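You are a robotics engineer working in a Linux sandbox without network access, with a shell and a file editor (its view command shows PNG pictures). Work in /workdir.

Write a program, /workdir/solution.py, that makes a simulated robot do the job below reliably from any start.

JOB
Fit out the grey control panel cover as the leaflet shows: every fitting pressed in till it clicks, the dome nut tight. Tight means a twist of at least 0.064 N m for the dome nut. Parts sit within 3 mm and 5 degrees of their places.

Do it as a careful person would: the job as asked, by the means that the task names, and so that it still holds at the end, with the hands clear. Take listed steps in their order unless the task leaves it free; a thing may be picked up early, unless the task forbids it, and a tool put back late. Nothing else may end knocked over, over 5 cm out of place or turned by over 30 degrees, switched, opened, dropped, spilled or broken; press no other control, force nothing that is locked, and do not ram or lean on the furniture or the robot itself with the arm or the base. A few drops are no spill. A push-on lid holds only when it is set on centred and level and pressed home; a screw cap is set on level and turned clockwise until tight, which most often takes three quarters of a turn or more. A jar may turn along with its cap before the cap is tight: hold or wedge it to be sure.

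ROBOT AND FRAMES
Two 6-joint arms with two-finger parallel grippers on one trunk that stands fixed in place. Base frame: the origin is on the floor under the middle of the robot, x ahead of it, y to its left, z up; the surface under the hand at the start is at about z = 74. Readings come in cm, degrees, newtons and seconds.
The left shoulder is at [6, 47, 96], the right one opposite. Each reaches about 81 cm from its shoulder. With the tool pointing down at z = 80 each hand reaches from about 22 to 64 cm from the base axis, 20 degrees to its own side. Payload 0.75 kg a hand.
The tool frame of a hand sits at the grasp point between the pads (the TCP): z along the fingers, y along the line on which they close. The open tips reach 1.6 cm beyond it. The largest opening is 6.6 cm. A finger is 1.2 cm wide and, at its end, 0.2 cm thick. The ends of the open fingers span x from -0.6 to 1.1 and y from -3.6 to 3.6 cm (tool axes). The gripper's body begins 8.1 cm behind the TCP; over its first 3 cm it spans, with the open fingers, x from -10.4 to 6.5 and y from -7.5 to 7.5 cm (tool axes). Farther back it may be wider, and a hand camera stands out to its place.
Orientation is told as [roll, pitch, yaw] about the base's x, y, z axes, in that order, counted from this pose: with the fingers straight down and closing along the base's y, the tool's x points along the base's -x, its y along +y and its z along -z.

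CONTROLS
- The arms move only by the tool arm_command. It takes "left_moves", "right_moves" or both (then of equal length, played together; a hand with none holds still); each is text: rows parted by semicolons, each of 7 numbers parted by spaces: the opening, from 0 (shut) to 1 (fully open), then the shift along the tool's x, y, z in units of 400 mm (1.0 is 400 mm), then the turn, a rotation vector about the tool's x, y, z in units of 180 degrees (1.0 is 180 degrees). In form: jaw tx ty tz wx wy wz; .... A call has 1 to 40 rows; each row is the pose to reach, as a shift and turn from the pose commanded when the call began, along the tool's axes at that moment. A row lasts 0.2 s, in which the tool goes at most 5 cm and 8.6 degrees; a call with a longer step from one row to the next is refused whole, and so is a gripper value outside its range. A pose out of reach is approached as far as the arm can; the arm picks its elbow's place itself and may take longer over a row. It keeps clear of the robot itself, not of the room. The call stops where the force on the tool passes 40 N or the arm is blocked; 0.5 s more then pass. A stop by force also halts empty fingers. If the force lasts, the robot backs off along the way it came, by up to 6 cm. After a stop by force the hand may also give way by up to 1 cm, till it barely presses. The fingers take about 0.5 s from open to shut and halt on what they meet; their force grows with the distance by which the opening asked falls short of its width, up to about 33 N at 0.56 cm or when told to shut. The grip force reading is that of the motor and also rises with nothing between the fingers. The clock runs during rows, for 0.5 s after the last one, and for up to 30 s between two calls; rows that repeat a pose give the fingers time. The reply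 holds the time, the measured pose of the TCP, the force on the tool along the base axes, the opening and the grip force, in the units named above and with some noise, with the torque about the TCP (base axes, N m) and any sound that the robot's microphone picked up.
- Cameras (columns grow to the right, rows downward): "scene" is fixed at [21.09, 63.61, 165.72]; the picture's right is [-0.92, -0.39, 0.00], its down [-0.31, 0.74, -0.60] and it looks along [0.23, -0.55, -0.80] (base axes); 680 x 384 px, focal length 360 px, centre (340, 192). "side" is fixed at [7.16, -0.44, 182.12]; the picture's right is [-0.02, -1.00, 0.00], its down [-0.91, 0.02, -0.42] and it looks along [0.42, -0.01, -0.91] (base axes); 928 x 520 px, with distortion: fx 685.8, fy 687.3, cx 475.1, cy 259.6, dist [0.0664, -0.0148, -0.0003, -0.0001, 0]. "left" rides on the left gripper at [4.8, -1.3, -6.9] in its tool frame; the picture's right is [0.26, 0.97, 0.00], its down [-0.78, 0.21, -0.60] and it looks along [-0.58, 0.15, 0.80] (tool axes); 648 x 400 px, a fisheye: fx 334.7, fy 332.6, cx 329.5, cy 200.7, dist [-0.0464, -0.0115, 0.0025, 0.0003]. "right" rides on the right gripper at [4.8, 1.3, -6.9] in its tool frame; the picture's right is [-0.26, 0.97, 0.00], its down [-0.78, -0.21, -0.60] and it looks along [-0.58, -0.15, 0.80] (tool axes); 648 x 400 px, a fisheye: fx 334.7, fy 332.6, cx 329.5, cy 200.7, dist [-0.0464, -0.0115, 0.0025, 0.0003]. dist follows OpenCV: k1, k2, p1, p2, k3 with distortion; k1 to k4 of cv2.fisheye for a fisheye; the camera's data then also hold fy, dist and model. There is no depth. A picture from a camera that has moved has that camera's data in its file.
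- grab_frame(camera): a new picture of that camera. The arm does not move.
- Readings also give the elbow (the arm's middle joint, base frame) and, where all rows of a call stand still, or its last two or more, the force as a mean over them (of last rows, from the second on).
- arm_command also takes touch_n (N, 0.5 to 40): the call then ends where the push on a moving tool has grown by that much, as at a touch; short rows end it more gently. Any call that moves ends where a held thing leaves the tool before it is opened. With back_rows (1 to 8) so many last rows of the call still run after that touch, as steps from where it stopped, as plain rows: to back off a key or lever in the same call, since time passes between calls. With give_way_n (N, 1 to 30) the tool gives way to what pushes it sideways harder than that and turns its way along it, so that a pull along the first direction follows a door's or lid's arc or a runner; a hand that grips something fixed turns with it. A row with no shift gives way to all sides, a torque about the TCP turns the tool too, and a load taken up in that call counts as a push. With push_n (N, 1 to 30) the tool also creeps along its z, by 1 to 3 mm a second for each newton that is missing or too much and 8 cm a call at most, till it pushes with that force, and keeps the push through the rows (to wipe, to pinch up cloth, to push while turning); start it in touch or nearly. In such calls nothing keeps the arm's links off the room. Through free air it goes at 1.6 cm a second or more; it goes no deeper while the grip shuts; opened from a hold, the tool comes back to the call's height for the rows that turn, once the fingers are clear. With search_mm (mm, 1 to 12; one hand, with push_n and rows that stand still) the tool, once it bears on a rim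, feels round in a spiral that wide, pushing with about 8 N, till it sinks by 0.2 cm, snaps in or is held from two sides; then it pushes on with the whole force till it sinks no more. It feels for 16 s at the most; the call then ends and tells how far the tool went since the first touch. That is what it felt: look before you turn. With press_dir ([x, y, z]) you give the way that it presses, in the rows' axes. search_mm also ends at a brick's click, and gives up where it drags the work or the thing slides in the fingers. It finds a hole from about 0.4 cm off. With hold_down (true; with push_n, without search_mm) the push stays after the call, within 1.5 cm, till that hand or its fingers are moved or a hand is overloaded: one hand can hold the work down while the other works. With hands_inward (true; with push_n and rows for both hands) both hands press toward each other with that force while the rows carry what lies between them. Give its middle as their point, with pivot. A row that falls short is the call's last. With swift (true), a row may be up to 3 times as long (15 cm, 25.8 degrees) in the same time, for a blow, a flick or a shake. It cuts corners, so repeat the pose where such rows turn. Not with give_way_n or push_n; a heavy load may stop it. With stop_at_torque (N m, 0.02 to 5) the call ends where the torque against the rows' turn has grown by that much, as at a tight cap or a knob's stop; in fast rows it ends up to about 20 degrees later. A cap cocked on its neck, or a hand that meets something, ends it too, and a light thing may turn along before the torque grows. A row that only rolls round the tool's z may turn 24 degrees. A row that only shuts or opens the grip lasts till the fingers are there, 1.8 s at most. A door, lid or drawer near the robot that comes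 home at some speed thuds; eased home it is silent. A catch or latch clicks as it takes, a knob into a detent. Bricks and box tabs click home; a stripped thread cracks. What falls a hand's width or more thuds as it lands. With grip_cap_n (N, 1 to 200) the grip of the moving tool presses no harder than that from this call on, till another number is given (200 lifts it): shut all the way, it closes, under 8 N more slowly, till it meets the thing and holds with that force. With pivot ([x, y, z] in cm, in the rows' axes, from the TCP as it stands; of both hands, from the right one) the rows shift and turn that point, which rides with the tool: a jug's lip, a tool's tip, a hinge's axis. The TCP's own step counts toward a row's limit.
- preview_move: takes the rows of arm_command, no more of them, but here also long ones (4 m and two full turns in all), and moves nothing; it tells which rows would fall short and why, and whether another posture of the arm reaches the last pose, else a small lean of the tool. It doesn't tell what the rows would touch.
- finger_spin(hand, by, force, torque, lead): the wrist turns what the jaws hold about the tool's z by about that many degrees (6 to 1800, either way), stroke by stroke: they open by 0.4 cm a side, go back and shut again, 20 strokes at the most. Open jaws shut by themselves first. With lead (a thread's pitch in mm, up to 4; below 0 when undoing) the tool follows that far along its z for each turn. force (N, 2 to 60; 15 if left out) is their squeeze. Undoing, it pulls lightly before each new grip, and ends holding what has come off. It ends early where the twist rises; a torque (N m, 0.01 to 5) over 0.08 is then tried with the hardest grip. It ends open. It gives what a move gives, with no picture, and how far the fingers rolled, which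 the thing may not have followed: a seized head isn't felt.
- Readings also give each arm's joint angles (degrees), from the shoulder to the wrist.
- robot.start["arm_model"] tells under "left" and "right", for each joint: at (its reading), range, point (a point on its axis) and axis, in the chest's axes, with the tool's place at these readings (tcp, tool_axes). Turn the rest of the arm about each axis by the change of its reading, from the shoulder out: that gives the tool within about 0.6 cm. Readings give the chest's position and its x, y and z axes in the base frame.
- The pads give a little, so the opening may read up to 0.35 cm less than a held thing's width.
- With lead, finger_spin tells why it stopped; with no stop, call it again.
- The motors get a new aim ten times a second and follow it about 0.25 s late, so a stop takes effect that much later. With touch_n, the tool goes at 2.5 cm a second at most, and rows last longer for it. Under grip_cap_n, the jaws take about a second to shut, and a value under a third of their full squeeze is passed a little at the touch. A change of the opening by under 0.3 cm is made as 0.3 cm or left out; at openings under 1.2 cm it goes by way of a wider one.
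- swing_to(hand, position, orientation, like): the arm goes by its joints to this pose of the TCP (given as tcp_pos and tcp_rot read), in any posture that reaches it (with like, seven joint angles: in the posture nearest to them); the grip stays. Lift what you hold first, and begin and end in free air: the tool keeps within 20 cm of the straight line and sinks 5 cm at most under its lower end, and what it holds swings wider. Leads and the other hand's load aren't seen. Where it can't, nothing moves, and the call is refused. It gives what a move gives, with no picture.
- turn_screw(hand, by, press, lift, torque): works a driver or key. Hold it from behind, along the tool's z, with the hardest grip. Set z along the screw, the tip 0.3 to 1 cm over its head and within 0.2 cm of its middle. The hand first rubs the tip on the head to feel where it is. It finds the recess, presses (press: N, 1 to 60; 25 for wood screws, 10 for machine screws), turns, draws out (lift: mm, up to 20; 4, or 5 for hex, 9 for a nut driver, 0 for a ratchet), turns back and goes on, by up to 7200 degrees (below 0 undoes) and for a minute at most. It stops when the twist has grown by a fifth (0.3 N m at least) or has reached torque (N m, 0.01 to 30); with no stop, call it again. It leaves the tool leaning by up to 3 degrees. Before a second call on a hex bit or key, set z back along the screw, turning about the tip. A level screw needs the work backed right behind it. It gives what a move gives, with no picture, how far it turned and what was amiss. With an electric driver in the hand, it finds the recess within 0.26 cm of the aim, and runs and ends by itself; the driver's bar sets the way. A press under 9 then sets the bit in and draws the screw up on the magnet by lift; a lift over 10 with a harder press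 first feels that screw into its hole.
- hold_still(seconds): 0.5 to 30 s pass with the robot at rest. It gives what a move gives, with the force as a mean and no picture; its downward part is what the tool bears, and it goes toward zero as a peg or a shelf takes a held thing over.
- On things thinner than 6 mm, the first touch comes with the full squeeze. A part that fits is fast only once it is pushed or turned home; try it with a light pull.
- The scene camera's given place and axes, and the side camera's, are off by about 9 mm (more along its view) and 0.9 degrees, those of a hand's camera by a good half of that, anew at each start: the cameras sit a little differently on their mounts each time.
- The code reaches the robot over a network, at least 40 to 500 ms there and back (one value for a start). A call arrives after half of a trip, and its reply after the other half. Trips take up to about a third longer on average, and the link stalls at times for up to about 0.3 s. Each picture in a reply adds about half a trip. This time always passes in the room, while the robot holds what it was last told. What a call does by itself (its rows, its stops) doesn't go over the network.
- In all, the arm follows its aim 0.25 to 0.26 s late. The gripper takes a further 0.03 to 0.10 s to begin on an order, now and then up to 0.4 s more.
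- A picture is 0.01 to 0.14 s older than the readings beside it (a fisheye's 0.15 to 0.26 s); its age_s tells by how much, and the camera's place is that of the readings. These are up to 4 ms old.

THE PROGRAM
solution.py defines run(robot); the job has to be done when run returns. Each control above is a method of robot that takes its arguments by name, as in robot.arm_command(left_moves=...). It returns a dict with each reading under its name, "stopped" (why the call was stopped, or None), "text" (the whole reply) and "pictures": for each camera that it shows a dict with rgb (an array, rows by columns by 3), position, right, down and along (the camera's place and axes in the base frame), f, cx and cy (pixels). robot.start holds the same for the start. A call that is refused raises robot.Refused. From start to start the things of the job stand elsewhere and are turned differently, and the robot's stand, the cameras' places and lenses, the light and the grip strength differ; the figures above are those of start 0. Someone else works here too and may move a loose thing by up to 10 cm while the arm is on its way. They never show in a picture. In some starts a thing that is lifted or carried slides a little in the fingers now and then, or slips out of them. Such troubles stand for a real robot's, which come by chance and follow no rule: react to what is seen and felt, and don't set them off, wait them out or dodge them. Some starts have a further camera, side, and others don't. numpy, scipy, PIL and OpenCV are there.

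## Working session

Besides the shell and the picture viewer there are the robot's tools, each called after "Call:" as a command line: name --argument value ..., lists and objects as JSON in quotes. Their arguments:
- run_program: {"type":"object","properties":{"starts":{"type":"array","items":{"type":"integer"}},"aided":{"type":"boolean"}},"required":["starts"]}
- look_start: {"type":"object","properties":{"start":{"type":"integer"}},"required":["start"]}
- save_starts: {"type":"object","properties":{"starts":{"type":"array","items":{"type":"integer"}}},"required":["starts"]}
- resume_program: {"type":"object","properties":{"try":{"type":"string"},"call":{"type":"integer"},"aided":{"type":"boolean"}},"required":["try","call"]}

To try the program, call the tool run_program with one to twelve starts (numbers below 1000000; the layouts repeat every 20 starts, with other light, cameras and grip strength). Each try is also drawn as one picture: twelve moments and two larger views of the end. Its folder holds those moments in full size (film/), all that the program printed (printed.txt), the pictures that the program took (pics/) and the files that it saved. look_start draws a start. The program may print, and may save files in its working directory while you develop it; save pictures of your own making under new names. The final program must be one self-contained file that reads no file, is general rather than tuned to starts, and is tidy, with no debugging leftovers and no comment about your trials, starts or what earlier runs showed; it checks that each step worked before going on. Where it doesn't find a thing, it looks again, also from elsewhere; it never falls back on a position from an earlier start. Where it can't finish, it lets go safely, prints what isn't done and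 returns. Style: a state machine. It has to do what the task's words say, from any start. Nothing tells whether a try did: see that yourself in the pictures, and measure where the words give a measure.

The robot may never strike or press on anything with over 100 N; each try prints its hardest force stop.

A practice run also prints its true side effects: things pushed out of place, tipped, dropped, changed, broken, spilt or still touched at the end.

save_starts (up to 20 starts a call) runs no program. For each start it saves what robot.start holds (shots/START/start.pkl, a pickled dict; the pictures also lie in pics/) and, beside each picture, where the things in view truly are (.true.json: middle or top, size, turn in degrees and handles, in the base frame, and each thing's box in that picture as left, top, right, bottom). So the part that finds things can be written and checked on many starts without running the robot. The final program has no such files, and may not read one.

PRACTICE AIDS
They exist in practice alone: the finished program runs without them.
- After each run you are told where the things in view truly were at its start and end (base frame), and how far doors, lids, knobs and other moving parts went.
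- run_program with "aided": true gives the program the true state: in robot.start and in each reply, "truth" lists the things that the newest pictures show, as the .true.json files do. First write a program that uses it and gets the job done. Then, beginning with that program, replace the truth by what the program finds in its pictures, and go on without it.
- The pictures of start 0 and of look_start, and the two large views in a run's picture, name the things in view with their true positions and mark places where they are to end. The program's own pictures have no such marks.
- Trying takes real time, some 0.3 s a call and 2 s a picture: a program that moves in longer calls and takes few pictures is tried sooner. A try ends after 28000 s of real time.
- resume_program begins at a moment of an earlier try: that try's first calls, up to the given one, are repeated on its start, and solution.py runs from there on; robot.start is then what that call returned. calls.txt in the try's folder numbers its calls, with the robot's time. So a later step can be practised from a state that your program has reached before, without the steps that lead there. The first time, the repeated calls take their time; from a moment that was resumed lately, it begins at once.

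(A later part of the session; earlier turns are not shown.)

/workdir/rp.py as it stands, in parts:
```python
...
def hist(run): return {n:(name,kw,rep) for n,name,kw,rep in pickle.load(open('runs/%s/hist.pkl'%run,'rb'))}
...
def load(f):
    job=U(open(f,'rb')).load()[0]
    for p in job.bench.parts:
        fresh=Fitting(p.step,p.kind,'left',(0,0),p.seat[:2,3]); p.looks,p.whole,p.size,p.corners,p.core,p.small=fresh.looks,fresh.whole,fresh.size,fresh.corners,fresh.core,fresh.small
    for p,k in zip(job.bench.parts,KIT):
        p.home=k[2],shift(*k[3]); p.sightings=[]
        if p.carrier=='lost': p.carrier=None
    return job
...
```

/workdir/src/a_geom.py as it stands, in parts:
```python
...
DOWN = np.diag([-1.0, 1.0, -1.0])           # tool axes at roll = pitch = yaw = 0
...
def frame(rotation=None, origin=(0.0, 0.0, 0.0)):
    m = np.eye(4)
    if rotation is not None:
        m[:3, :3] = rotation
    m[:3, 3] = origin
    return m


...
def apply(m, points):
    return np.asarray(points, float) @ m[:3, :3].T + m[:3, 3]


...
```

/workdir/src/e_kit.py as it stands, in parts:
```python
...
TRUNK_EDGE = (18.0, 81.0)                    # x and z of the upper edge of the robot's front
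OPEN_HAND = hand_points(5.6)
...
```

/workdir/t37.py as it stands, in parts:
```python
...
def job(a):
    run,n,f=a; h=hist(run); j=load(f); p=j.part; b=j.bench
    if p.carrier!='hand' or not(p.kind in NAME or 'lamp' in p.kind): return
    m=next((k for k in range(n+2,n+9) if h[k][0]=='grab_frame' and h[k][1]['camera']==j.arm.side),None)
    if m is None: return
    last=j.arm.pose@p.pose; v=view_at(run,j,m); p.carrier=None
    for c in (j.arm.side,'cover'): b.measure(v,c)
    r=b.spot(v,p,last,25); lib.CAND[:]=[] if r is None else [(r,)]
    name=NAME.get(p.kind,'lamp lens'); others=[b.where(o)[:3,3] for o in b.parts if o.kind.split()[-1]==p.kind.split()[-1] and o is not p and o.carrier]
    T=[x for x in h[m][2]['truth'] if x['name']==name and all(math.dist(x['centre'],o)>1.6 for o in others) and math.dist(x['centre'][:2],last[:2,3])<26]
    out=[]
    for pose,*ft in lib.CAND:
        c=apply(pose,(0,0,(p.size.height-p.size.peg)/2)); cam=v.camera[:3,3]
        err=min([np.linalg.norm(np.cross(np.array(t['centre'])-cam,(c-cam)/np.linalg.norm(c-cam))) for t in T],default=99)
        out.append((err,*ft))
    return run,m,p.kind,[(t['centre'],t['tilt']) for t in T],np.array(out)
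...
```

```bash
cd /workdir && grep -n "def hand_points" -A16 src/b_model.py; grep -n "FINGERTIP =" src/*; grep -h "out of reach" runs/*/dev.txt | sed -e 's/.*(row [0-9]*: //; s/short by.*//' | sort | uniq -c; python3 - <<'E'
from rp import *
ev=[];ok=[]
for f in sorted(glob.glob('runs/*/hist.pkl')):
    run=f.split('/')[1]
    try: h=pickle.load(open(f,'rb'))
    except Exception as e: continue
    for n,name,kw,rep in h:
        if name!='arm_command': continue
        for side in ('left','right'):
            if side+'_moves' not in kw: continue
            axes=Rotation.from_euler("xyz",rep[side+"_tcp_rot"],degrees=True).as_matrix()@DOWN
            P=frame(axes,rep[side+'_tcp_pos'])
            pts=apply(P,OPEN_HAND); d=(pts[:,::2]-TRUNK_EDGE).max(1); i=d.argmin()
            if "robot's body" in rep['text']:
                short=rep['text'].split('short by ')[1].split(' cm')[0]
                ev.append((run,n,side,P,d[i],pts[i],OPEN_HAND[i],short))
            elif d[i]<3.0: ok.append((run,n,side,P,d[i],pts[i],OPEN_HAND[i]))
last=None
for e in ev:
    if last!=(e[0],round(e[3][0,3])): print('BODY',e[0],e[1],e[2],e[3][:3,3],'z',e[3][:3,2],'x',e[3][:3,0],'d %.1f'%e[4],e[5],e[6],e[7])
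    last=(e[0],round(e[3][0,3]))
last=None
for e in sorted(ok,key=lambda e:e[4])[:200]:
    if last!=(e[0],round(e[3][0,3])): print('ok',e[0],e[1],e[2],e[3][:3,3],'z',e[3][:3,2],'x',e[3][:3,0],'d %.1f'%e[4],e[5],e[6])
    last=(e[0],round(e[3][0,3]))
E
```

```text
141:def hand_points(opening):
142-    """Points on the fingers, the camera and the gripper's body that must not run into anything."""
143-    wedge = np.linspace([(0.78, 0.17, 1.62), (-0.22, 0.17, 1.62)], [(2.7, 2.5, -4.5), (-2.5, 2.5, -4.5)], 7)
144-    wedge = wedge.reshape(-1, 3) + (0, opening / 2, 0)
145-    body = list(itertools.product((-10.6, -5, 0, 6.7), (-7.5, -4, 0, 4, 7.5), (-7.6, -12.6)))
146-    return np.vstack([wedge, wedge * (1, -1, 1), body, [(6.3, y, -5.9) for y in (-3, 0, 3)]])
src/b_model.py:126:FINGERTIP = np.array([0.28, 0.0, 1.62])      # middle of the fingers' ends, in the tool's frame
      5 joint 2 at its end (1 is at the shoulder); 
      6 joint 6 at its end (1 is at the shoulder); 
      6 the arm is stretched; 
     98 the arm would meet the robot's body; 
BODY 028_start118 56 right [ 30.97 -29.7   79.54] z [ 0.43 -0.05 -0.9 ] x [ 0.89 -0.16  0.43] d 0.7 [ 17.06 -35.02  81.67] [-10.6   7.5  -7.6] 0.3
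BODY 028_start118 71 right [ 30.5  -29.87  79.27] z [ 0.41  0.01 -0.91] x [0.91 0.01 0.41] d 0.8 [ 17.81 -37.55  81.8 ] [-10.6   7.5  -7.6] 0.6
BODY 028_start118 72 right [ 30.62 -29.78  79.28] z [ 0.42  0.02 -0.91] x [0.91 0.01 0.42] d 0.7 [ 17.94 -37.51  81.71] [-10.6   7.5  -7.6] 0.5
BODY 028_start118 100 right [ 30.47 -29.92  79.26] z [ 0.41  0.01 -0.91] x [0.91 0.01 0.41] d 0.8 [ 17.8  -37.63  81.78] [-10.6   7.5  -7.6] 0.5
BODY 028_start118 112 right [ 30.7  -29.81  79.48] z [ 0.42  0.01 -0.91] x [0.91 0.01 0.42] d 0.8 [ 18.02 -37.56  81.82] [-10.6   7.5  -7.6] 1.0
BODY 032_start132 468 right [ 27.51 -41.65  78.54] z [ 0.26  0.31 -0.91] x [0.54 0.74 0.4 ] d 0.0 [ 13.8  -47.33  81.05] [-10.6  -7.5  -7.6] 0.8
BODY 033_start129 288 right [31.88  2.99 83.08] z [ 0.67  0.01 -0.75] x [ 0.75 -0.    0.67] d 0.9 [18.87 10.44 81.77] [-10.6  -7.5  -7.6] 1.3
BODY 033_start136 1015 right [32.1   2.62 80.84] z [ 0.53  0.28 -0.8 ] x [0.65 0.47 0.6 ] d -0.9 [17.09  1.78 80.13] [-10.6  -7.5  -7.6] 0.7
BODY 037_start218 317 right [33.16  3.54 79.92] z [ 0.54  0.04 -0.84] x [0.84 0.06 0.54] d 1.6 [19.63 10.09 80.57] [-10.6  -7.5  -7.6] 1.2
BODY 046_start258 108 right [32.71  3.46 80.23] z [ 0.54  0.04 -0.84] x [0.84 0.05 0.54] d 1.2 [19.21 10.07 80.96] [-10.6  -7.5  -7.6] 1.3
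ok 032_start132 478 right [ 28.21 -40.57  75.88] z [ 0.27  0.36 -0.89] x [0.45 0.77 0.45] d -3.0 [ 15.01 -47.6   77.54] [-10.6  -7.5  -7.6]
ok 033_start136 1021 right [32.03  2.21 80.4 ] z [ 0.52  0.28 -0.81] x [0.66 0.46 0.59] d -1.0 [17.01  1.5  79.86] [-10.6  -7.5  -7.6]
ok 028_start118 243 right [30.97  4.01 79.45] z [ 0.44  0.3  -0.85] x [0.69 0.49 0.53] d -0.9 [16.    2.7  80.14] [-10.6  -7.5  -7.6]
ok 037_start218 103 right [32.29  2.81 78.82] z [ 0.45  0.3  -0.84] x [0.69 0.48 0.54] d -0.7 [17.31  1.6  79.47] [-10.6  -7.5  -7.6]
ok 028_start118 332 right [30.89  3.96 79.72] z [ 0.45  0.29 -0.85] x [0.69 0.49 0.53] d -0.6 [15.91  2.72 80.36] [-10.6  -7.5  -7.6]
ok 037_start218 106 right [32.33  2.96 76.78] z [ 0.43  0.3  -0.85] x [0.7  0.49 0.53] d -0.6 [17.36  1.67 77.63] [-10.6  -7.5  -7.6]
ok 028_start118 309 right [30.63  3.81 79.67] z [ 0.44  0.29 -0.85] x [0.69 0.49 0.53] d -0.6 [15.66  2.53 80.39] [-10.6  -7.5  -7.6]
ok 028_start118 231 right [30.45  3.44 80.19] z [ 0.44  0.3  -0.85] x [0.69 0.49 0.53] d -0.1 [15.48  2.11 80.88] [-10.6  -7.5  -7.6]
ok 028_start118 253 right [30.64  3.77 80.23] z [ 0.44  0.3  -0.85] x [0.69 0.49 0.53] d -0.1 [15.66  2.47 80.89] [-10.6  -7.5  -7.6]
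ok 028_start118 230 right [30.46  3.47 80.22] z [ 0.44  0.3  -0.85] x [0.69 0.49 0.53] d -0.1 [15.49  2.14 80.89] [-10.6  -7.5  -7.6]
ok 028_start118 187 right [30.86  3.7  80.23] z [ 0.44  0.29 -0.85] x [0.69 0.49 0.53] d -0.1 [15.88  2.45 80.9 ] [-10.6  -7.5  -7.6]
ok 028_start118 296 right [30.5   3.86 80.28] z [ 0.44  0.29 -0.85] x [0.69 0.49 0.53] d 0.0 [15.53  2.51 81.03] [-10.6  -7.5  -7.6]
ok 028_start118 244 right [30.85  3.55 80.39] z [ 0.44  0.28 -0.85] x [0.7  0.49 0.52] d 0.2 [15.87  2.37 81.18] [-10.6  -7.5  -7.6]
ok 028_start118 581 left [31.68  1.06 79.36] z [ 0.36 -0.24 -0.9 ] x [ 0.74 -0.51  0.43] d 0.5 [16.83  2.05 81.54] [-10.6   7.5  -7.6]
ok 028_start118 310 right [30.48  3.58 80.69] z [ 0.44  0.28 -0.86] x [0.7  0.5  0.52] d 0.5 [15.51  2.32 81.54] [-10.6  -7.5  -7.6]
ok 028_start118 222 right [30.62  2.8  80.71] z [ 0.43  0.26 -0.86] x [0.7  0.5  0.51] d 0.6 [15.65  1.63 81.62] [-10.6  -7.5  -7.6]
ok 028_start118 288 right [30.37  3.01 80.75] z [ 0.44  0.26 -0.86] x [0.7  0.51 0.51] d 0.6 [15.4   1.79 81.64] [-10.6  -7.5  -7.6]
ok 028_start118 266 right [30.54  3.79 80.75] z [ 0.43  0.29 -0.86] x [0.7  0.49 0.52] d 0.7 [15.57  2.53 81.66] [-10.6  -7.5  -7.6]
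ok 028_start118 289 right [30.25  2.96 80.69] z [ 0.43  0.26 -0.87] x [0.7  0.51 0.5 ] d 0.7 [15.29  1.69 81.67] [-10.6  -7.5  -7.6]
ok 028_start118 73 right [ 30.51 -29.79  79.21] z [ 0.41  0.01 -0.91] x [0.91 0.01 0.41] d 0.7 [ 17.83 -37.5   81.68] [-10.6   7.5  -7.6]
ok 028_start118 87 right [ 30.48 -29.93  79.29] z [ 0.41  0.01 -0.91] x [0.91 0.01 0.41] d 0.8 [ 17.81 -37.66  81.76] [-10.6   7.5  -7.6]
ok 028_start118 267 right [30.58  3.84 80.9 ] z [ 0.44  0.29 -0.85] x [0.7  0.49 0.52] d 0.8 [15.6   2.68 81.76] [-10.6  -7.5  -7.6]
ok 033_start129 294 right [31.81  2.69 82.75] z [ 0.66  0.   -0.75] x [ 0.75 -0.01  0.66] d 0.8 [18.77 -4.68 81.37] [-10.6   7.5  -7.6]
ok 028_start118 129 right [ 30.45 -29.87  79.2 ] z [ 0.41  0.01 -0.91] x [0.91 0.01 0.41] d 0.8 [ 17.75 -37.52  81.77] [-10.6   7.5  -7.6]
ok 033_start129 293 right [31.8   2.79 82.79] z [ 0.66  0.01 -0.75] x [ 0.75 -0.01  0.66] d 0.8 [18.82 -4.68 81.36] [-10.6   7.5  -7.6]
ok 028_start118 61 right [ 31.7  -29.03  79.9 ] z [ 0.44 -0.05 -0.9 ] x [ 0.88 -0.16  0.44] d 0.8 [ 17.77 -34.38  81.85] [-10.6   7.5  -7.6]
ok 033_start125 144 right [ 36.52 -15.84  75.61] z [ 0.56 -0.33 -0.76] x [ 0.59 -0.49  0.64] d 0.8 [ 18.85 -12.61  77.77] [-10.6   7.5 -12.6]
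ok 028_start118 143 right [ 30.48 -29.97  79.31] z [ 0.41  0.01 -0.91] x [0.91 0.01 0.41] d 0.9 [ 17.78 -37.62  81.86] [-10.6   7.5  -7.6]
ok 033_start129 289 right [31.88  2.98 83.05] z [ 0.67  0.01 -0.75] x [ 0.75 -0.    0.67] d 0.9 [18.88 10.44 81.73] [-10.6  -7.5  -7.6]
ok 028_start118 60 right [ 31.5  -29.11  79.79] z [ 0.43 -0.05 -0.9 ] x [ 0.89 -0.16  0.43] d 0.9 [ 17.6  -34.46  81.9 ] [-10.6   7.5  -7.6]
ok 033_start125 143 right [ 36.68 -15.52  75.92] z [ 0.57 -0.32 -0.76] x [ 0.59 -0.48  0.65] d 1.0 [ 18.96 -12.5   77.97] [-10.6   7.5 -12.6]
ok 046_start258 122 right [32.51  3.33 79.78] z [ 0.53  0.04 -0.85] x [0.84 0.05 0.53] d 1.0 [19.    9.89 80.63] [-10.6  -7.5  -7.6]
ok 033_start125 138 right [ 36.81 -15.86  77.62] z [ 0.57 -0.31 -0.76] x [ 0.59 -0.48  0.64] d 1.1 [ 19.06 -12.99  79.68] [-10.6   7.5 -12.6]
ok 028_start118 51 right [ 31.68 -29.73  80.06] z [ 0.44 -0.06 -0.9 ] x [ 0.89 -0.15  0.44] d 1.1 [ 17.77 -35.07  82.13] [-10.6   7.5  -7.6]
ok 046_start258 115 right [32.69  3.37 80.1 ] z [ 0.54  0.04 -0.84] x [0.84 0.05 0.54] d 1.2 [19.18  9.96 80.81] [-10.6  -7.5  -7.6]
ok 028_start118 96 right [ 30.72 -29.88  79.87] z [ 0.42  0.01 -0.91] x [0.91 0.01 0.42] d 1.2 [ 17.98 -37.54  82.22] [-10.6   7.5  -7.6]
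ok 037_start218 333 right [32.92  3.63 79.5 ] z [ 0.54  0.05 -0.84] x [0.84 0.06 0.54] d 1.4 [19.35 10.1  80.23] [-10.6  -7.5  -7.6]
ok 028_start104 351 left [34.3   7.4  78.76] z [ 0.37 -0.2  -0.91] x [ 0.75 -0.5   0.42] d 1.4 [19.42  7.94 80.9 ] [-10.6   7.5  -7.6]
ok 028_start118 54 right [ 31.19 -29.69  80.35] z [ 0.43 -0.06 -0.9 ] x [ 0.89 -0.16  0.44] d 1.4 [ 17.25 -34.97  82.43] [-10.6   7.5  -7.6]
ok 028_start118 75 right [ 30.5  -29.85  79.95] z [ 0.41  0.01 -0.91] x [0.91 0.01 0.41] d 1.4 [ 17.82 -37.56  82.44] [-10.6   7.5  -7.6]
ok 037_start218 331 right [33.05  3.52 79.61] z [ 0.54  0.04 -0.84] x [0.84 0.07 0.54] d 1.5 [19.45  9.93 80.21] [-10.6  -7.5  -7.6]
ok 028_start118 53 right [ 31.17 -29.68  80.34] z [ 0.43 -0.06 -0.9 ] x [ 0.89 -0.16  0.44] d 1.5 [ 17.23 -34.95  82.45] [-10.6   7.5  -7.6]
ok 037_start218 334 right [33.06  3.77 81.81] z [ 0.54  0.05 -0.84] x [0.84 0.06 0.55] d 1.5 [19.47 10.18 82.48] [-10.6  -7.5  -7.6]
ok 028_start118 74 right [ 30.33 -29.91  79.84] z [ 0.41  0.01 -0.91] x [0.91 0.01 0.41] d 1.5 [ 17.68 -37.62  82.48] [-10.6   7.5  -7.6]
ok 037_start218 324 right [33.04  3.55 79.78] z [ 0.54  0.04 -0.84] x [0.84 0.06 0.54] d 1.5 [19.5  10.08 80.43] [-10.6  -7.5  -7.6]
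ok 028_start104 354 left [34.4   7.09 76.64] z [ 0.38 -0.2  -0.9 ] x [ 0.75 -0.5   0.42] d 1.5 [19.51  7.64 78.72] [-10.6   7.5  -7.6]
ok 037_start218 371 right [33.25  8.59 79.38] z [ 0.55  0.04 -0.84] x [0.83 0.09 0.55] d 1.5 [19.53 14.75 79.79] [-10.6  -7.5  -7.6]
ok 033_start136 69 left [30.14 10.11 77.2 ] z [ 0.16 -0.24 -0.96] x [-0.39  0.88 -0.28] d 1.5 [19.54 14.68 82.27] [ 6.7 -7.5 -7.6]
ok 028_start118 580 left [32.46  2.65 80.2 ] z [ 0.36 -0.19 -0.91] x [ 0.77 -0.5   0.41] d 1.6 [17.6   3.   82.55] [-10.6   7.5  -7.6]
ok 028_start118 116 right [ 30.4  -29.76  80.1 ] z [ 0.41  0.02 -0.91] x [0.91 0.03 0.41] d 1.6 [ 17.89 -37.75  82.56] [-10.6   7.5  -7.6]
ok 033_start136 1022 right [32.    1.97 83.12] z [ 0.52  0.27 -0.81] x [0.66 0.47 0.58] d 1.6 [16.98  1.26 82.56] [-10.6  -7.5  -7.6]
ok 028_start118 117 right [ 30.52 -29.73  80.2 ] z [ 0.42  0.02 -0.91] x [0.91 0.02 0.42] d 1.6 [ 17.95 -37.65  82.57] [-10.6   7.5  -7.6]
ok 028_start118 88 right [ 30.45 -29.91  80.15] z [ 0.42  0.02 -0.91] x [0.91 0.01 0.42] d 1.6 [ 17.8  -37.69  82.58] [-10.6   7.5  -7.6]
ok 032_start132 67 left [30.55 11.   77.2 ] z [ 0.16 -0.24 -0.96] x [-0.51  0.81 -0.29] d 1.6 [19.58 14.29 82.46] [ 6.7 -7.5 -7.6]
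ok 033_start136 68 left [30.2  10.09 77.24] z [ 0.16 -0.24 -0.96] x [-0.39  0.88 -0.28] d 1.6 [19.59 14.65 82.29] [ 6.7 -7.5 -7.6]
ok 028_start104 353 left [34.49  6.87 78.23] z [ 0.37 -0.2  -0.91] x [ 0.76 -0.5   0.42] d 1.6 [19.61  7.36 80.37] [-10.6   7.5  -7.6]
ok 028_start118 89 right [ 30.41 -29.92  80.16] z [ 0.41  0.02 -0.91] x [0.91 0.01 0.41] d 1.6 [ 17.75 -37.68  82.61] [-10.6   7.5  -7.6]
ok 037_start218 318 right [33.15  3.53 79.9 ] z [ 0.54  0.04 -0.84] x [0.84 0.06 0.54] d 1.6 [19.61 10.06 80.55] [-10.6  -7.5  -7.6]
ok 033_start136 66 left [30.26 10.28 77.35] z [ 0.16 -0.24 -0.96] x [-0.39  0.88 -0.28] d 1.6 [19.65 14.81 82.43] [ 6.7 -7.5 -7.6]
ok 032_start132 70 left [30.63 10.83 77.23] z [ 0.16 -0.25 -0.95] x [-0.51  0.81 -0.3 ] d 1.6 [19.65 14.17 82.44] [ 6.7 -7.5 -7.6]
ok 037_start218 365 right [33.34  8.59 79.73] z [ 0.55  0.04 -0.84] x [0.83 0.09 0.55] d 1.7 [19.66 14.84 80.12] [-10.6  -7.5  -7.6]
ok 028_start118 130 right [ 30.4  -29.9   80.01] z [ 0.41  0.01 -0.91] x [0.91 0.01 0.41] d 1.7 [ 17.53 -22.58  82.66] [-10.6  -7.5  -7.6]
ok 037_start218 359 right [33.36  8.63 79.84] z [ 0.55  0.04 -0.83] x [0.83 0.09 0.55] d 1.7 [19.68 14.88 80.23] [-10.6  -7.5  -7.6]
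ok 028_start118 131 right [ 30.45 -29.88  80.05] z [ 0.41  0.01 -0.91] x [0.91 0.01 0.41] d 1.7 [ 17.56 -22.58  82.68] [-10.6  -7.5  -7.6]
ok 032_start132 69 left [30.68 10.84 77.24] z [ 0.17 -0.25 -0.95] x [-0.5   0.81 -0.3 ] d 1.7 [19.69 14.18 82.43] [ 6.7 -7.5 -7.6]
ok 037_start218 362 right [33.38  8.61 79.78] z [ 0.55  0.04 -0.83] x [0.83 0.09 0.55] d 1.7 [19.69 14.85 80.16] [-10.6  -7.5  -7.6]
ok 028_start118 144 right [ 30.27 -30.12  80.03] z [ 0.4   0.   -0.92] x [0.92 0.01 0.4 ] d 1.7 [ 17.42 -22.77  82.7 ] [-10.6  -7.5  -7.6]
ok 033_start136 67 left [30.36  9.99 77.47] z [ 0.16 -0.24 -0.96] x [-0.39  0.88 -0.28] d 1.8 [19.76 14.58 82.51] [ 6.7 -7.5 -7.6]
ok 016_start17 9 left [32.15 38.69 78.06] z [ 0.2   0.18 -0.96] x [0.78 0.57 0.26] d 1.8 [17.93 37.37 82.8 ] [-10.6  -7.5  -7.6]
ok 032_start132 68 left [30.77 10.57 77.47] z [ 0.16 -0.25 -0.95] x [-0.5   0.81 -0.3 ] d 1.8 [19.81 13.97 82.68] [ 6.7 -7.5 -7.6]
ok 016_start17 8 left [32.18 38.68 78.09] z [ 0.2   0.18 -0.96] x [0.78 0.57 0.26] d 1.8 [17.96 37.36 82.83] [-10.6  -7.5  -7.6]
ok 032_start121 400 left [30.73 -5.81 77.08] z [ 0.15 -0.25 -0.95] x [-0.47  0.83 -0.3 ] d 1.9 [19.88 -2.06 82.28] [ 6.7 -7.5 -7.6]
ok 033_start129 298 right [31.6   2.26 84.05] z [ 0.65 -0.01 -0.76] x [ 0.76 -0.01  0.65] d 1.9 [18.49 -5.03 82.89] [-10.6   7.5  -7.6]
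ok 033_start136 516 left [32.24  2.55 77.93] z [ 0.21 -0.33 -0.92] x [ 0.38 -0.84  0.39] d 1.9 [19.9  10.77 80.46] [-10.6   7.5  -7.6]
ok 033_start129 297 right [31.61  2.28 84.07] z [ 0.65 -0.01 -0.76] x [ 0.76 -0.01  0.65] d 1.9 [18.51 -5.02 82.9 ] [-10.6   7.5  -7.6]
ok 032_start121 399 left [30.76 -5.94 77.2 ] z [ 0.15 -0.26 -0.95] x [-0.47  0.83 -0.3 ] d 1.9 [19.92 -2.14 82.39] [ 6.7 -7.5 -7.6]
ok 028_start118 584 left [31.12  0.86 80.69] z [ 0.35 -0.23 -0.91] x [ 0.74 -0.52  0.42] d 2.0 [16.3   2.02 82.99] [-10.6   7.5  -7.6]
ok 032_start121 398 left [30.84 -6.13 77.49] z [ 0.15 -0.26 -0.95] x [-0.47  0.83 -0.3 ] d 2.0 [20.   -2.31 82.67] [ 6.7 -7.5 -7.6]
ok 033_start136 517 left [32.36  2.18 77.57] z [ 0.21 -0.33 -0.92] x [ 0.38 -0.84  0.39] d 2.0 [20.02 10.42 80.04] [-10.6   7.5  -7.6]
ok 033_start129 295 right [31.76  2.44 84.37] z [ 0.66 -0.   -0.75] x [ 0.75 -0.01  0.66] d 2.1 [18.7  -4.93 83.09] [-10.6   7.5  -7.6]
ok 033_start136 573 left [32.17  3.08 78.96] z [ 0.15 -0.22 -0.96] x [ 0.39 -0.88  0.27] d 2.1 [20.05 10.98 83.09] [-10.6   7.5  -7.6]
ok 037_start218 310 right [33.34  3.1  79.32] z [ 0.4   0.03 -0.92] x [0.91 0.06 0.4 ] d 2.1 [20.09  9.7  82.03] [-10.6  -7.5  -7.6]
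ok 033_start136 514 left [32.32  2.6  79.  ] z [ 0.17 -0.27 -0.95] x [ 0.39 -0.86  0.32] d 2.1 [20.1  10.65 82.5 ] [-10.6   7.5  -7.6]
ok 037_start218 309 right [33.35  3.11 79.34] z [ 0.4   0.03 -0.91] x [0.91 0.06 0.4 ] d 2.1 [20.1   9.71 82.03] [-10.6  -7.5  -7.6]
ok 033_start136 513 left [32.33  2.58 79.02] z [ 0.17 -0.27 -0.95] x [ 0.39 -0.86  0.32] d 2.1 [20.11 10.63 82.52] [-10.6   7.5  -7.6]
ok 032_start126 598 right [29.83 10.99 76.79] z [ 0.1   0.43 -0.9 ] x [0.11 0.89 0.44] d 2.2 [20.06 -2.83 83.19] [-10.6  -7.5 -12.6]
ok 033_start136 520 left [32.49  1.95 80.55] z [ 0.21 -0.34 -0.92] x [ 0.37 -0.84  0.39] d 2.2 [20.2  10.29 82.98] [-10.6   7.5  -7.6]
ok 037_start218 312 right [33.49  3.04 78.43] z [ 0.39  0.03 -0.92] x [0.92 0.06 0.4 ] d 2.3 [20.27  9.64 81.25] [-10.6  -7.5  -7.6]
ok 032_start126 731 left [31.22 12.88 77.11] z [ 0.13 -0.18 -0.97] x [-0.69  0.69 -0.22] d 2.3 [20.26 13.68 83.29] [ 6.7 -7.5 -7.6]
ok 033_start131 175 right [ 31.54 -24.42  76.02] z [ 0.35 -0.35 -0.87] x [-0.03 -0.93  0.37] d 2.3 [ 20.29 -16.05  82.61] [ -5.    7.5 -12.6]
ok 028_start115 53 right [ 33.93 -23.61  78.03] z [ 0.44  0.04 -0.9 ] x [0.89 0.1  0.44] d 2.3 [ 20.3  -17.58  80.1 ] [-10.6  -7.5  -7.6]
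ok 033_start131 174 right [ 31.55 -24.44  76.01] z [ 0.35 -0.35 -0.87] x [-0.03 -0.93  0.37] d 2.3 [ 20.3  -16.08  82.62] [ -5.    7.5 -12.6]
ok 028_start115 52 right [ 33.96 -23.63  78.06] z [ 0.44  0.04 -0.9 ] x [0.89 0.11 0.44] d 2.3 [ 20.33 -17.58  80.09] [-10.6  -7.5  -7.6]
ok 032_start126 597 right [29.82 11.07 76.96] z [ 0.09  0.43 -0.9 ] x [0.11 0.89 0.44] d 2.3 [20.07 -2.77 83.35] [-10.6  -7.5 -12.6]
ok 037_start218 313 right [33.6   3.34 78.02] z [ 0.4   0.04 -0.92] x [0.91 0.06 0.4 ] d 2.4 [20.36  9.91 80.82] [-10.6  -7.5  -7.6]
ok 032_start126 733 left [31.3  13.17 77.  ] z [ 0.13 -0.17 -0.98] x [-0.69  0.7  -0.21] d 2.4 [20.37 13.93 83.24] [ 6.7 -7.5 -7.6]
ok 037_start218 315 right [33.61  3.37 78.04] z [ 0.4   0.04 -0.92] x [0.91 0.06 0.4 ] d 2.4 [20.38  9.96 80.84] [-10.6  -7.5  -7.6]
ok 032_start126 732 left [31.35 13.13 77.07] z [ 0.13 -0.18 -0.98] x [-0.69  0.69 -0.22] d 2.4 [20.41 13.93 83.28] [ 6.7 -7.5 -7.6]
ok 033_start131 923 right [31.29  3.12 77.41] z [ 0.15  0.22 -0.96] x [-0.49 -0.83 -0.26] d 2.4 [20.42 -0.24 82.85] [ 6.7  7.5 -7.6]
ok 037_start204 356 left [35.92  5.84 76.81] z [ 0.38 -0.2  -0.9 ] x [ 0.76 -0.49  0.43] d 2.4 [19.13  7.11 83.43] [-10.6   7.5 -12.6]
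ok 033_start129 98 left [30.94 -5.53 77.  ] z [ 0.1  -0.15 -0.98] x [-0.47  0.86 -0.18] d 2.4 [20.44 -2.24 83.15] [ 6.7 -7.5 -7.6]
ok 032_start126 310 right [30.3   4.15 76.8 ] z [ 0.07  0.09 -0.99] x [-0.46 -0.88 -0.11] d 2.4 [20.06  1.03 83.45] [ 6.7  7.5 -7.6]
ok 033_start131 176 right [ 31.53 -24.31  77.33] z [ 0.35 -0.35 -0.87] x [-0.03 -0.93  0.36] d 2.4 [ 20.45 -10.78  81.95] [-10.6   7.5 -12.6]
ok 037_start204 355 left [35.9   5.95 76.84] z [ 0.38 -0.19 -0.9 ] x [ 0.76 -0.49  0.42] d 2.5 [19.11  7.17 83.46] [-10.6   7.5 -12.6]
ok 033_start131 52 left [31.21 -5.78 77.51] z [ 0.13 -0.26 -0.96] x [-0.48  0.83 -0.29] d 2.5 [20.49 -1.98 82.96] [ 6.7 -7.5 -7.6]
ok 032_start126 311 right [30.49  4.22 76.94] z [ 0.08  0.09 -0.99] x [-0.46 -0.88 -0.11] d 2.5 [20.17  1.15 83.5 ] [ 6.7  7.5 -7.6]
ok 033_start131 53 left [31.22 -5.76 77.4 ] z [ 0.13 -0.26 -0.96] x [-0.48  0.83 -0.29] d 2.5 [20.51 -1.97 82.86] [ 6.7 -7.5 -7.6]
ok 033_start129 99 left [31.06 -5.58 76.99] z [ 0.11 -0.16 -0.98] x [-0.47  0.86 -0.19] d 2.5 [20.53 -2.24 83.07] [ 6.7 -7.5 -7.6]
```

```bash
cd /workdir && python3 - <<'E'
import glob,cv2,numpy as np,os
d='runs/045_start258/pics/'
t=[]
for n in ('690_right','697_right','700_right','703_right','706_right','712_right'):
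    p=d+n+'.png'
    im=cv2.imread(p); im=cv2.resize(im,(486,300)); cv2.putText(im,n,(5,25),0,0.7,(0,255,255),2); t.append(im)
cv2.imwrite('v/a.png',np.vstack([np.hstack(t[i:i+3]) for i in range(0,6,3)]))
E
tail -62 runs/045_start258/calls.txt | sed 's/arm_command/a/; s/grab_frame/PIC/' | tr '\n' '|'
```

```text
627 1134.6 s a|628 1136.0 s a|629 1137.2 s a|630 1138.1 s a|631 1139.3 s a|632 1141.1 s a|633 1148.8 s a|634 1149.6 s a|635 1149.7 s PIC|636 1150.8 s a|637 1152.0 s a|638 1153.7 s a|639 1156.1 s a|640 1161.1 s a|641 1161.9 s a|642 1161.9 s PIC|643 1166.9 s a|644 1167.7 s a|645 1167.8 s PIC|646 1170.7 s a|647 1171.5 s a|648 1171.5 s PIC|649 1184.5 s a|650 1185.3 s a|651 1185.3 s PIC|652 1186.5 s a|653 1187.7 s a|654 1188.8 s a|655 1196.0 s a|656 1196.8 s a|657 1196.9 s PIC|658 1198.3 s a|659 1200.0 s a|660 1201.0 s a|661 1202.2 s a|662 1203.8 s a|663 1211.9 s a|664 1219.7 s a|665 1220.5 s a|666 1220.6 s PIC|667 1221.9 s a|668 1222.8 s a|669 1223.8 s a|670 1225.0 s a|671 1232.2 s a|672 1233.0 s a|673 1233.1 s PIC|674 1235.5 s a|675 1238.9 s a|676 1240.5 s a|677 1241.5 s a|678 1242.7 s a|679 1244.2 s a|680 1251.8 s a|681 1252.7 s a|682 1254.1 s a|683 1255.5 s a|684 1256.8 s a|685 1258.0 s a|686 1259.2 s a|687 1265.0 s a|688 1268.0 s a|
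```

View /workdir/v/a.png

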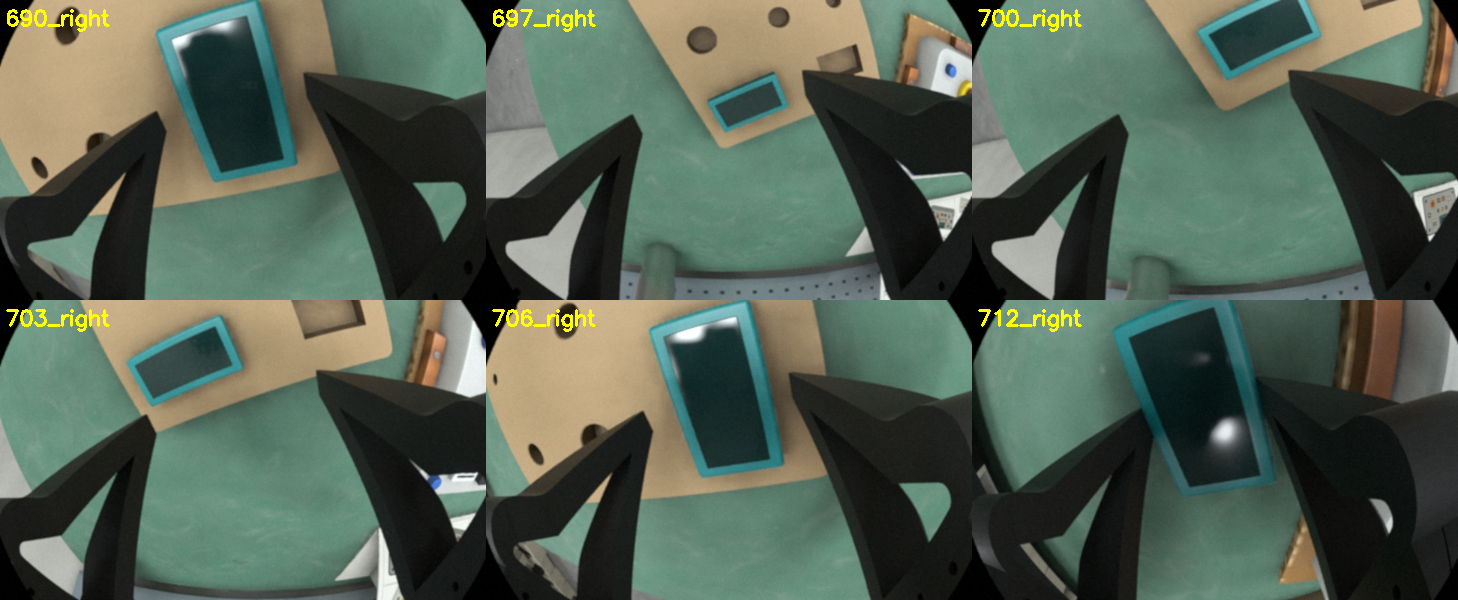

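```bash
cd /workdir && sed -n '/^class Drawing/,/^class TopView/p' src/c_vision.py; grep -n '"nut"' -A4 src/b_model.py | head -40; awk 'length>125{print FILENAME": "FNR": "length}' solution.py; cat ed.py
```

```text
class Drawing:
    """The bodies as the camera should see them: a label for each pixel and
    points along each visible edge. Later bodies cover earlier ones."""

    def __init__(self, picture, bodies, masks=(), alone=False, spacing=5.0):
        """Edges of bodies drawn `alone` are told by their own colour only, whatever lies behind."""
        self.picture, self.labels = picture, np.zeros((picture.height, picture.width), np.int16)
        self.alone = alone
        self.patches, self.owners = [Patch(None, "table")], [-1]
        rims = []
        for index, (patches, pose) in enumerate(bodies):
            eye = inverse(pose)[:3, 3]
            for patch in patches:
                label, fills = len(self.patches), []
                self.patches.append(patch)
                self.owners.append(index)
                for number, points in enumerate(patch.shapes):
                    i, j, f = outline(points, eye, spacing / picture.focal[0])
                    rim = points[i] + (points[j] - points[i]) * f[:, None]
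                    pixels = picture.project(apply(pose, rim))
                    fills.append(np.round(pixels * 8).astype(np.int32))
                    twin = rim + (patch.shapes[-1 - number] - points)[0]       # a bore's other end
                    beyond = picture.project(apply(pose, twin)) - pixels if len(patch.shapes) > 1 else 0 * pixels
                    trust = np.full(len(i), patch.trust * 0.4 ** number)
                    rims.append((np.full(len(i), label), rim, pixels, beyond, trust))
                    rims[-1] += (np.column_stack([np.full(len(i), number), i, j, f]),)  # dev
                self._fill(fills, label)
        self.labels[picture.hidden(masks)] = HIDDEN
        self._find_edges(rims)

    def _fill(self, polygons, label):
        """Paints where all the polygons overlap: a bore shows its depth only
        where both of its ends line up."""
        if len(polygons) == 1:
            cv2.fillPoly(self.labels, polygons, label, shift=3)
            return
        count = np.zeros(self.labels.shape, np.uint8)
        for polygon in polygons:
            count += cv2.fillPoly(np.zeros_like(count), [polygon], 1, shift=3)
        self.labels[count == len(polygons)] = label

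    def label_at(self, pixels):
        at = np.round(pixels).astype(int)
        return self.labels[at[:, 1].clip(0, self.picture.height - 1), at[:, 0].clip(0, self.picture.width - 1)]

    def _find_edges(self, rims):
        label, _, start, beyond, trust = (np.concatenate([r[k] for r in rims]) for k in range(5))
        along = np.concatenate([np.roll(r[2], -1, 0) - r[2] for r in rims])
        middle = np.concatenate([(r[1] + np.roll(r[1], -1, 0)) / 2 for r in rims])
        centre = np.concatenate([np.broadcast_to(r[2].mean(0), r[2].shape) for r in rims])
        source = np.concatenate([r[5] for r in rims])  # dev
        pixels = start + along / 2
        length = np.linalg.norm(along, axis=1)
        normal = along[:, ::-1] * (1, -1) / np.maximum(length, 1e-6)[:, None]
        normal *= np.sign(((pixels - centre) * normal).sum(1))[:, None]
        inner, outer = self.label_at(pixels - 1.7 * normal), self.label_at(pixels + 1.7 * normal)
        self.colours = np.array([COLOURS[p.colour] for p in self.patches], np.float32)
        step = self.colours[label] - self.colours[outer]
        trust = trust * np.minimum(length / 5.0, 1.0) * ((beyond * normal).sum(1) >= 0)
        hues = np.array([p.colour.split()[0] for p in self.patches])
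        if self.alone:
            visible = (inner >= label) & (hues[inner] == hues[label]) & (hues[outer] != hues[label])
        else:
            visible = (inner == label) & (np.linalg.norm(step, axis=1) > 28)
        keep = (visible & (outer < label) & (outer != HIDDEN) & (self.label_at(pixels + 4 * normal) != HIDDEN)
                & (trust > 0) & self.picture.inside(pixels))
        self.opening = np.isin(hues[label], ("dark", "board", "glass"))[keep]        # these may show anything
        self.own = np.where(self.opening, outer[keep], inner[keep])
        self.points, self.pixels, self.normal = middle[keep], pixels[keep], normal[keep]
        self.label, self.step, self.trust = label[keep], step[keep], trust[keep]
        self.owner = np.array(self.owners)[self.label]
        self.source, self.outer = source[keep], outer[keep]  # dev

    def learn_colours(self):
        """Takes each patch's colour from the picture, shade included. Slots stay
        dark, or the bars between them would pass for them."""
        for label in np.unique(self.own):
            seen = self.picture.rgb[self.labels == label]
            if len(seen) > 30 and self.patches[label].colour != "slot":
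                self.colours[label] = np.median(seen, axis=0) / self.picture.gain

    def hue_match(self):
        """How well the picture has the hues of the patches, lit or shaded (up to 1)."""
        total = weight = 0.0
        for label, patch in enumerate(self.patches[1:], 1):
            seen = tint(self.picture.rgb[self.labels == label] / self.picture.gain)[:, None, :3]
            names = [name for name in COLOURS if name.split()[0] == patch.colour.split()[0]]
            apart = ((seen - tint(np.array([COLOURS[name] for name in names]))[:, :3]) ** 2).sum(2).min(1)
            total += np.exp(-apart / 3.0).sum() / math.sqrt(len(seen) + 10)
            weight += len(seen) / math.sqrt(len(seen) + 10)
        return total / max(weight, 1.0)

    def contrast(self, inner, outer, index):
        """How much the colours met just inside and outside of edge points look like those edges."""
        if self.alone:
            own = self.colours[self.own[index]][:, None]
            apart = np.linalg.norm(np.array([inner, outer]) - own, axis=3)
            near, far = np.where(self.opening[index, None], apart[::-1], apart)
            scale = 0.5 * np.linalg.norm(own, axis=2) + 25
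            return np.linalg.norm(inner - outer, axis=2) / scale / (1 + (near / (0.7 * far + 0.3 * scale)) ** 4)
        size = np.linalg.norm(self.step[index], axis=1)[:, None]
        slope = np.einsum("nkc,nc->nk", inner - outer, self.step[index] / size)
        agree = slope / (np.linalg.norm(inner - outer, axis=2) + 3.0)
        return np.clip(slope / size, 0, None) * np.clip(agree, 0, 1) ** 2

    def seek(self, reach):
        """How far outward of each edge point the picture shows the expected
        colour step (px), and how clearly (0 to 1)."""
        offsets = np.arange(-reach - 2, reach + 2.01, 0.5)
        if not len(self.pixels):
            return np.zeros(0), np.zeros(0)
        line = self.pixels[:, None] + offsets[None, :, None] * self.normal[:, None]
        values = sample(self.picture.blurred(0.6), line) / self.picture.gain
        score = self.contrast(values[:, :-4], values[:, 4:], slice(None))
        offsets = offsets[2:-2]
        peak = (score[:, 1:-1] >= score[:, :-2]) & (score[:, 1:-1] > score[:, 2:])
        merit = np.minimum(score[:, 1:-1], 0.5) * peak * (1 - 0.5 * (offsets[1:-1] / (reach + 1)) ** 2)
        best = merit.argmax(1) + 1
        rows = np.arange(len(best))
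        a, b, c = score[rows, best - 1], score[rows, best], score[rows, best + 1]
        found = offsets[best] + 0.25 * np.clip((a - c) / np.minimum(a - 2 * b + c, -1e-6), -1, 1)
        inner, outer = values[rows, best].sum(1), values[rows, best + 4].sum(1)
        found -= 0.5 * (inner - outer) / (inner + outer + 20)        # blur makes bright faces look larger
        clarity = np.clip((b - 0.06) / 0.2, 0, 1) * (merit[rows, best - 1] > 0)
        return found, clarity

    def search(self, pivot, spread):
        """The twist about the pivot that lays the chosen edges best on the
        picture. Each small group of edge points scores every shift nearby;
        twists drawn at random, ever nearer the best, collect those scores."""
        index = np.flatnonzero(self.chosen)
        index = index[::1 + len(index) // 450]
        cell = np.floor(self.pixels[index] / 70).astype(int) @ (1, 100)
        _, group = np.unique(cell, return_inverse=True)
        member = (group == np.arange(group.max() + 1)[:, None]).astype(np.float32)
        middles = member @ self.seen[index] / member.sum(1)[:, None]
        across = [pixel_jacobian(self.picture, middles, np.array(d, float), pivot) for d in ((1, 0), (0, 1))]
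        size_px = np.median(np.linalg.norm(np.hstack(across) * np.tile(spread, 2), axis=1))
        pitch = 2 if size_px < 12 else 3 if size_px < 30 else 4
        half = int(np.clip(2.2 * size_px / pitch, 5, 22))
        image = self.picture.blurred(0.5 * pitch) / self.picture.gain.astype(np.float32)
        grid = np.arange(-half, half + 1) * pitch
        at = self.pixels[index, None] + np.stack(np.meshgrid(grid, grid), -1).reshape(-1, 2)
        span = 0.8 * pitch * self.normal[index, None]
        score = self.contrast(sample(image, at - span), sample(image, at + span), index)
        score = np.minimum(score / 0.42, 1) * self.picture.inside(at, 0)
        maps = ((member * self.trust[index]) @ score).reshape(-1, len(grid), len(grid)).astype(np.float32)
        rng = np.random.default_rng(0)
        best, rows = np.zeros((1, 6)), np.arange(len(maps))
        for blur, scatter, count in ((1.6, 1.0, 30000), (1.0, 0.35, 15000), (0.6, 0.15, 6000), (0.3, 0.06, 3000)):
            soft = np.pad([cv2.GaussianBlur(m, (0, 0), blur) for m in maps], ((0, 0), (1, 1), (1, 1)))
            twists = np.vstack([best, best[rng.integers(len(best), size=count)]
                                + rng.normal(size=(count, 6)) * scatter * np.asarray(spread)])
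            u, v = ((twists @ j.T / pitch + half + 1.5).astype(int).clip(0, 2 * half + 2) for j in across)
            total = soft[rows, v, u].sum(1) * (1 - 0.008 * ((twists / spread) ** 2).sum(1))
            best = twists[np.argsort(-total)[:40]]
        return best[0]

    def measure_gain(self):
        """Sets the picture's colour gain from its large, plain faces."""
        labels = self.labels[::6, ::6]
        plain = np.array([p.colour in ("cover", "board") for p in self.patches] + [False])[labels]
        if plain.sum() > 40:
            ratio = self.picture.rgb[::6, ::6][plain] / self.colours[labels[plain]]
            self.picture.gain = np.clip(np.median(ratio, axis=0), 0.4, 1.6)


def pixel_jacobian(picture, points, normal, pivot):
    """How far each point moves along its normal (px) for a small twist about
    the pivot frame; the points and the pivot are in the camera's frame."""
    base = picture.project(points)
    slope = np.stack([((picture.project(points + 1e-3 * axis) - base) * normal).sum(1) * 1e3
                      for axis in pivot[:3, :3].T], 1)
    local = apply(inverse(pivot), points)
    return np.hstack([slope, np.cross(local, slope) * math.pi / 180])


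def fit(picture, bodies, moving, pivot, spread, masks=(), reaches=(10, 5, 3, 2), coarse=False, alone=False, focus=None):
    """Moves the bodies numbered in `moving` as one until they match the picture.

    `spread` is how far they are thought to be off, as a twist about `pivot`; edges near
    the point `focus` count most. Returns the motion (camera frame), the covariance of that
    twist and the final drawing, whose `score` is the share of their edges that was confirmed.
    """
    motion, weight = np.eye(4), np.diag(1 / np.asarray(spread, float) ** 2)
    information = weight

    def draw():
        moved = [(p, motion @ pose if i in moving else pose) for i, (p, pose) in enumerate(bodies)]
        result = Drawing(picture, moved, masks, alone)
        if alone:
            result.learn_colours()
        result.chosen = np.isin(result.owner, moving)
        poses = np.array([pose for _, pose in moved])[result.owner]
        result.seen = np.einsum("nij,nj->ni", poses[:, :3, :3], result.points) + poses[:, :3, 3]
        return result

    def solve(jacobian, offset, trust, scale):
        prior = to_twist(inverse(pivot) @ motion @ pivot)
        twist = np.zeros(6)
        for soften in (4.0, 2.0, 1.0, 1.0):
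            w = trust / (1 + ((offset - jacobian @ twist) / (scale * soften)) ** 2) ** 2
            normal_matrix = (jacobian.T * w) @ jacobian / 4.0 + weight
            twist = np.linalg.solve(normal_matrix, (jacobian.T * w) @ offset / 4.0 - weight @ prior)
        return pivot @ from_twist(prior + twist) @ inverse(pivot), normal_matrix

    drawing = draw()
    drawing.measure_gain()
    if coarse and drawing.chosen.sum() > 8:
        motion = pivot @ from_twist(drawing.search(pivot, spread)) @ inverse(pivot)
        drawing = draw()
        drawing.measure_gain()
    for reach in reaches:
        use = drawing.chosen
        if use.sum() > 5:
            offset, clarity = drawing.seek(reach)
            if focus is not None:
                clarity *= 0.25 + 3.0 / (1 + (np.linalg.norm(drawing.seen - focus, axis=1) / 3.0) ** 3)
            jacobian = pixel_jacobian(picture, drawing.seen[use], drawing.normal[use], pivot)
            motion, information = solve(jacobian, offset[use], (drawing.trust * clarity)[use], 0.7 + 0.25 * reach)
            drawing = draw()
    drawing.offset, drawing.clarity = drawing.seek(3)
    drawing.matched = (np.abs(drawing.offset) < 1.6) & (drawing.clarity > 0.3)
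    trust = drawing.trust * drawing.chosen
    drawing.score = (trust * drawing.matched).sum() / (trust.sum() + 1.0)
    return motion, np.linalg.inv(information), drawing


def silhouettes(picture, patches, pose, margin):
    """Masks that hide a body, given in the camera's frame, from a fit."""
    masks = []
    for patch in patches:
        points = apply(pose, patch.shapes[0])
        i, j, f = outline(points, np.zeros(3), 0.03)
        masks.append((picture.project(points[i] + (points[j] - points[i]) * f[:, None]), margin))
    return masks


def tint(rgb):
    """Hue and brightness, scaled so that a step of 1 is a clear difference."""
    rgb = np.maximum(rgb, 0) + 6.0
    total = rgb.sum(-1, keepdims=True)
    return np.concatenate([rgb / total / 0.05, np.log(total) / 0.45], -1).astype(np.float32)


def slants(image, faint):
    """The direction of the edges in an image, as cosine and sine of twice their angle; zero where it is plain."""
    down, across = np.gradient(image, axis=(0, 1))
    strength = (down ** 2 + across ** 2).sum(-1) + 3 * faint ** 2
    return [(down ** 2 - across ** 2).sum(-1) / strength, (2 * down * across).sum(-1) / strength]


class TopView:
81:    "nut": [Patch([np.vstack([disc(0, 1.365, 6), disc(1.23, 1.365, 6)])], "steel side", 0.7)]
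82-    + block(disc(1.81, 1.155), 1.23, "steel") + [Patch([disc(1.81, 0.39)], "board side")],
83-    "stop button": dome(1.575, 0.44, 1.5, 1.85, "red"),
84-    "window": pillow((2.135, 3.805), 0, 0.975, 0.22, "teal") + [Patch([oblong(1.0, 1.505, 3.21)], "glass")],
85-}
--
102:    (7, "nut", "left", (-15.0, 12.2), (-5.2, 9.0)), (7, "stop button", "right", (-15.5, -11.5), (-5.2, -9.0)),
103-    (7, "window", "right", (0.0, -11.0), (5.3, 0.0)),
104-)
105-HOLES = {
106-    "rivet": disc(0, 0.405), "grille": oblong(0, 1.58, 2.43), "grommet": disc(0, 0.98), "red lamp": disc(0, 0.79),
solution.py: 1555: 129
def sub(f,a,b):
    f='/workdir/src/'+f; s=open(f).read(); assert s.count(a)==1,(f,a,s.count(a))
    open(f,'w').write(s.replace(a,b))
```

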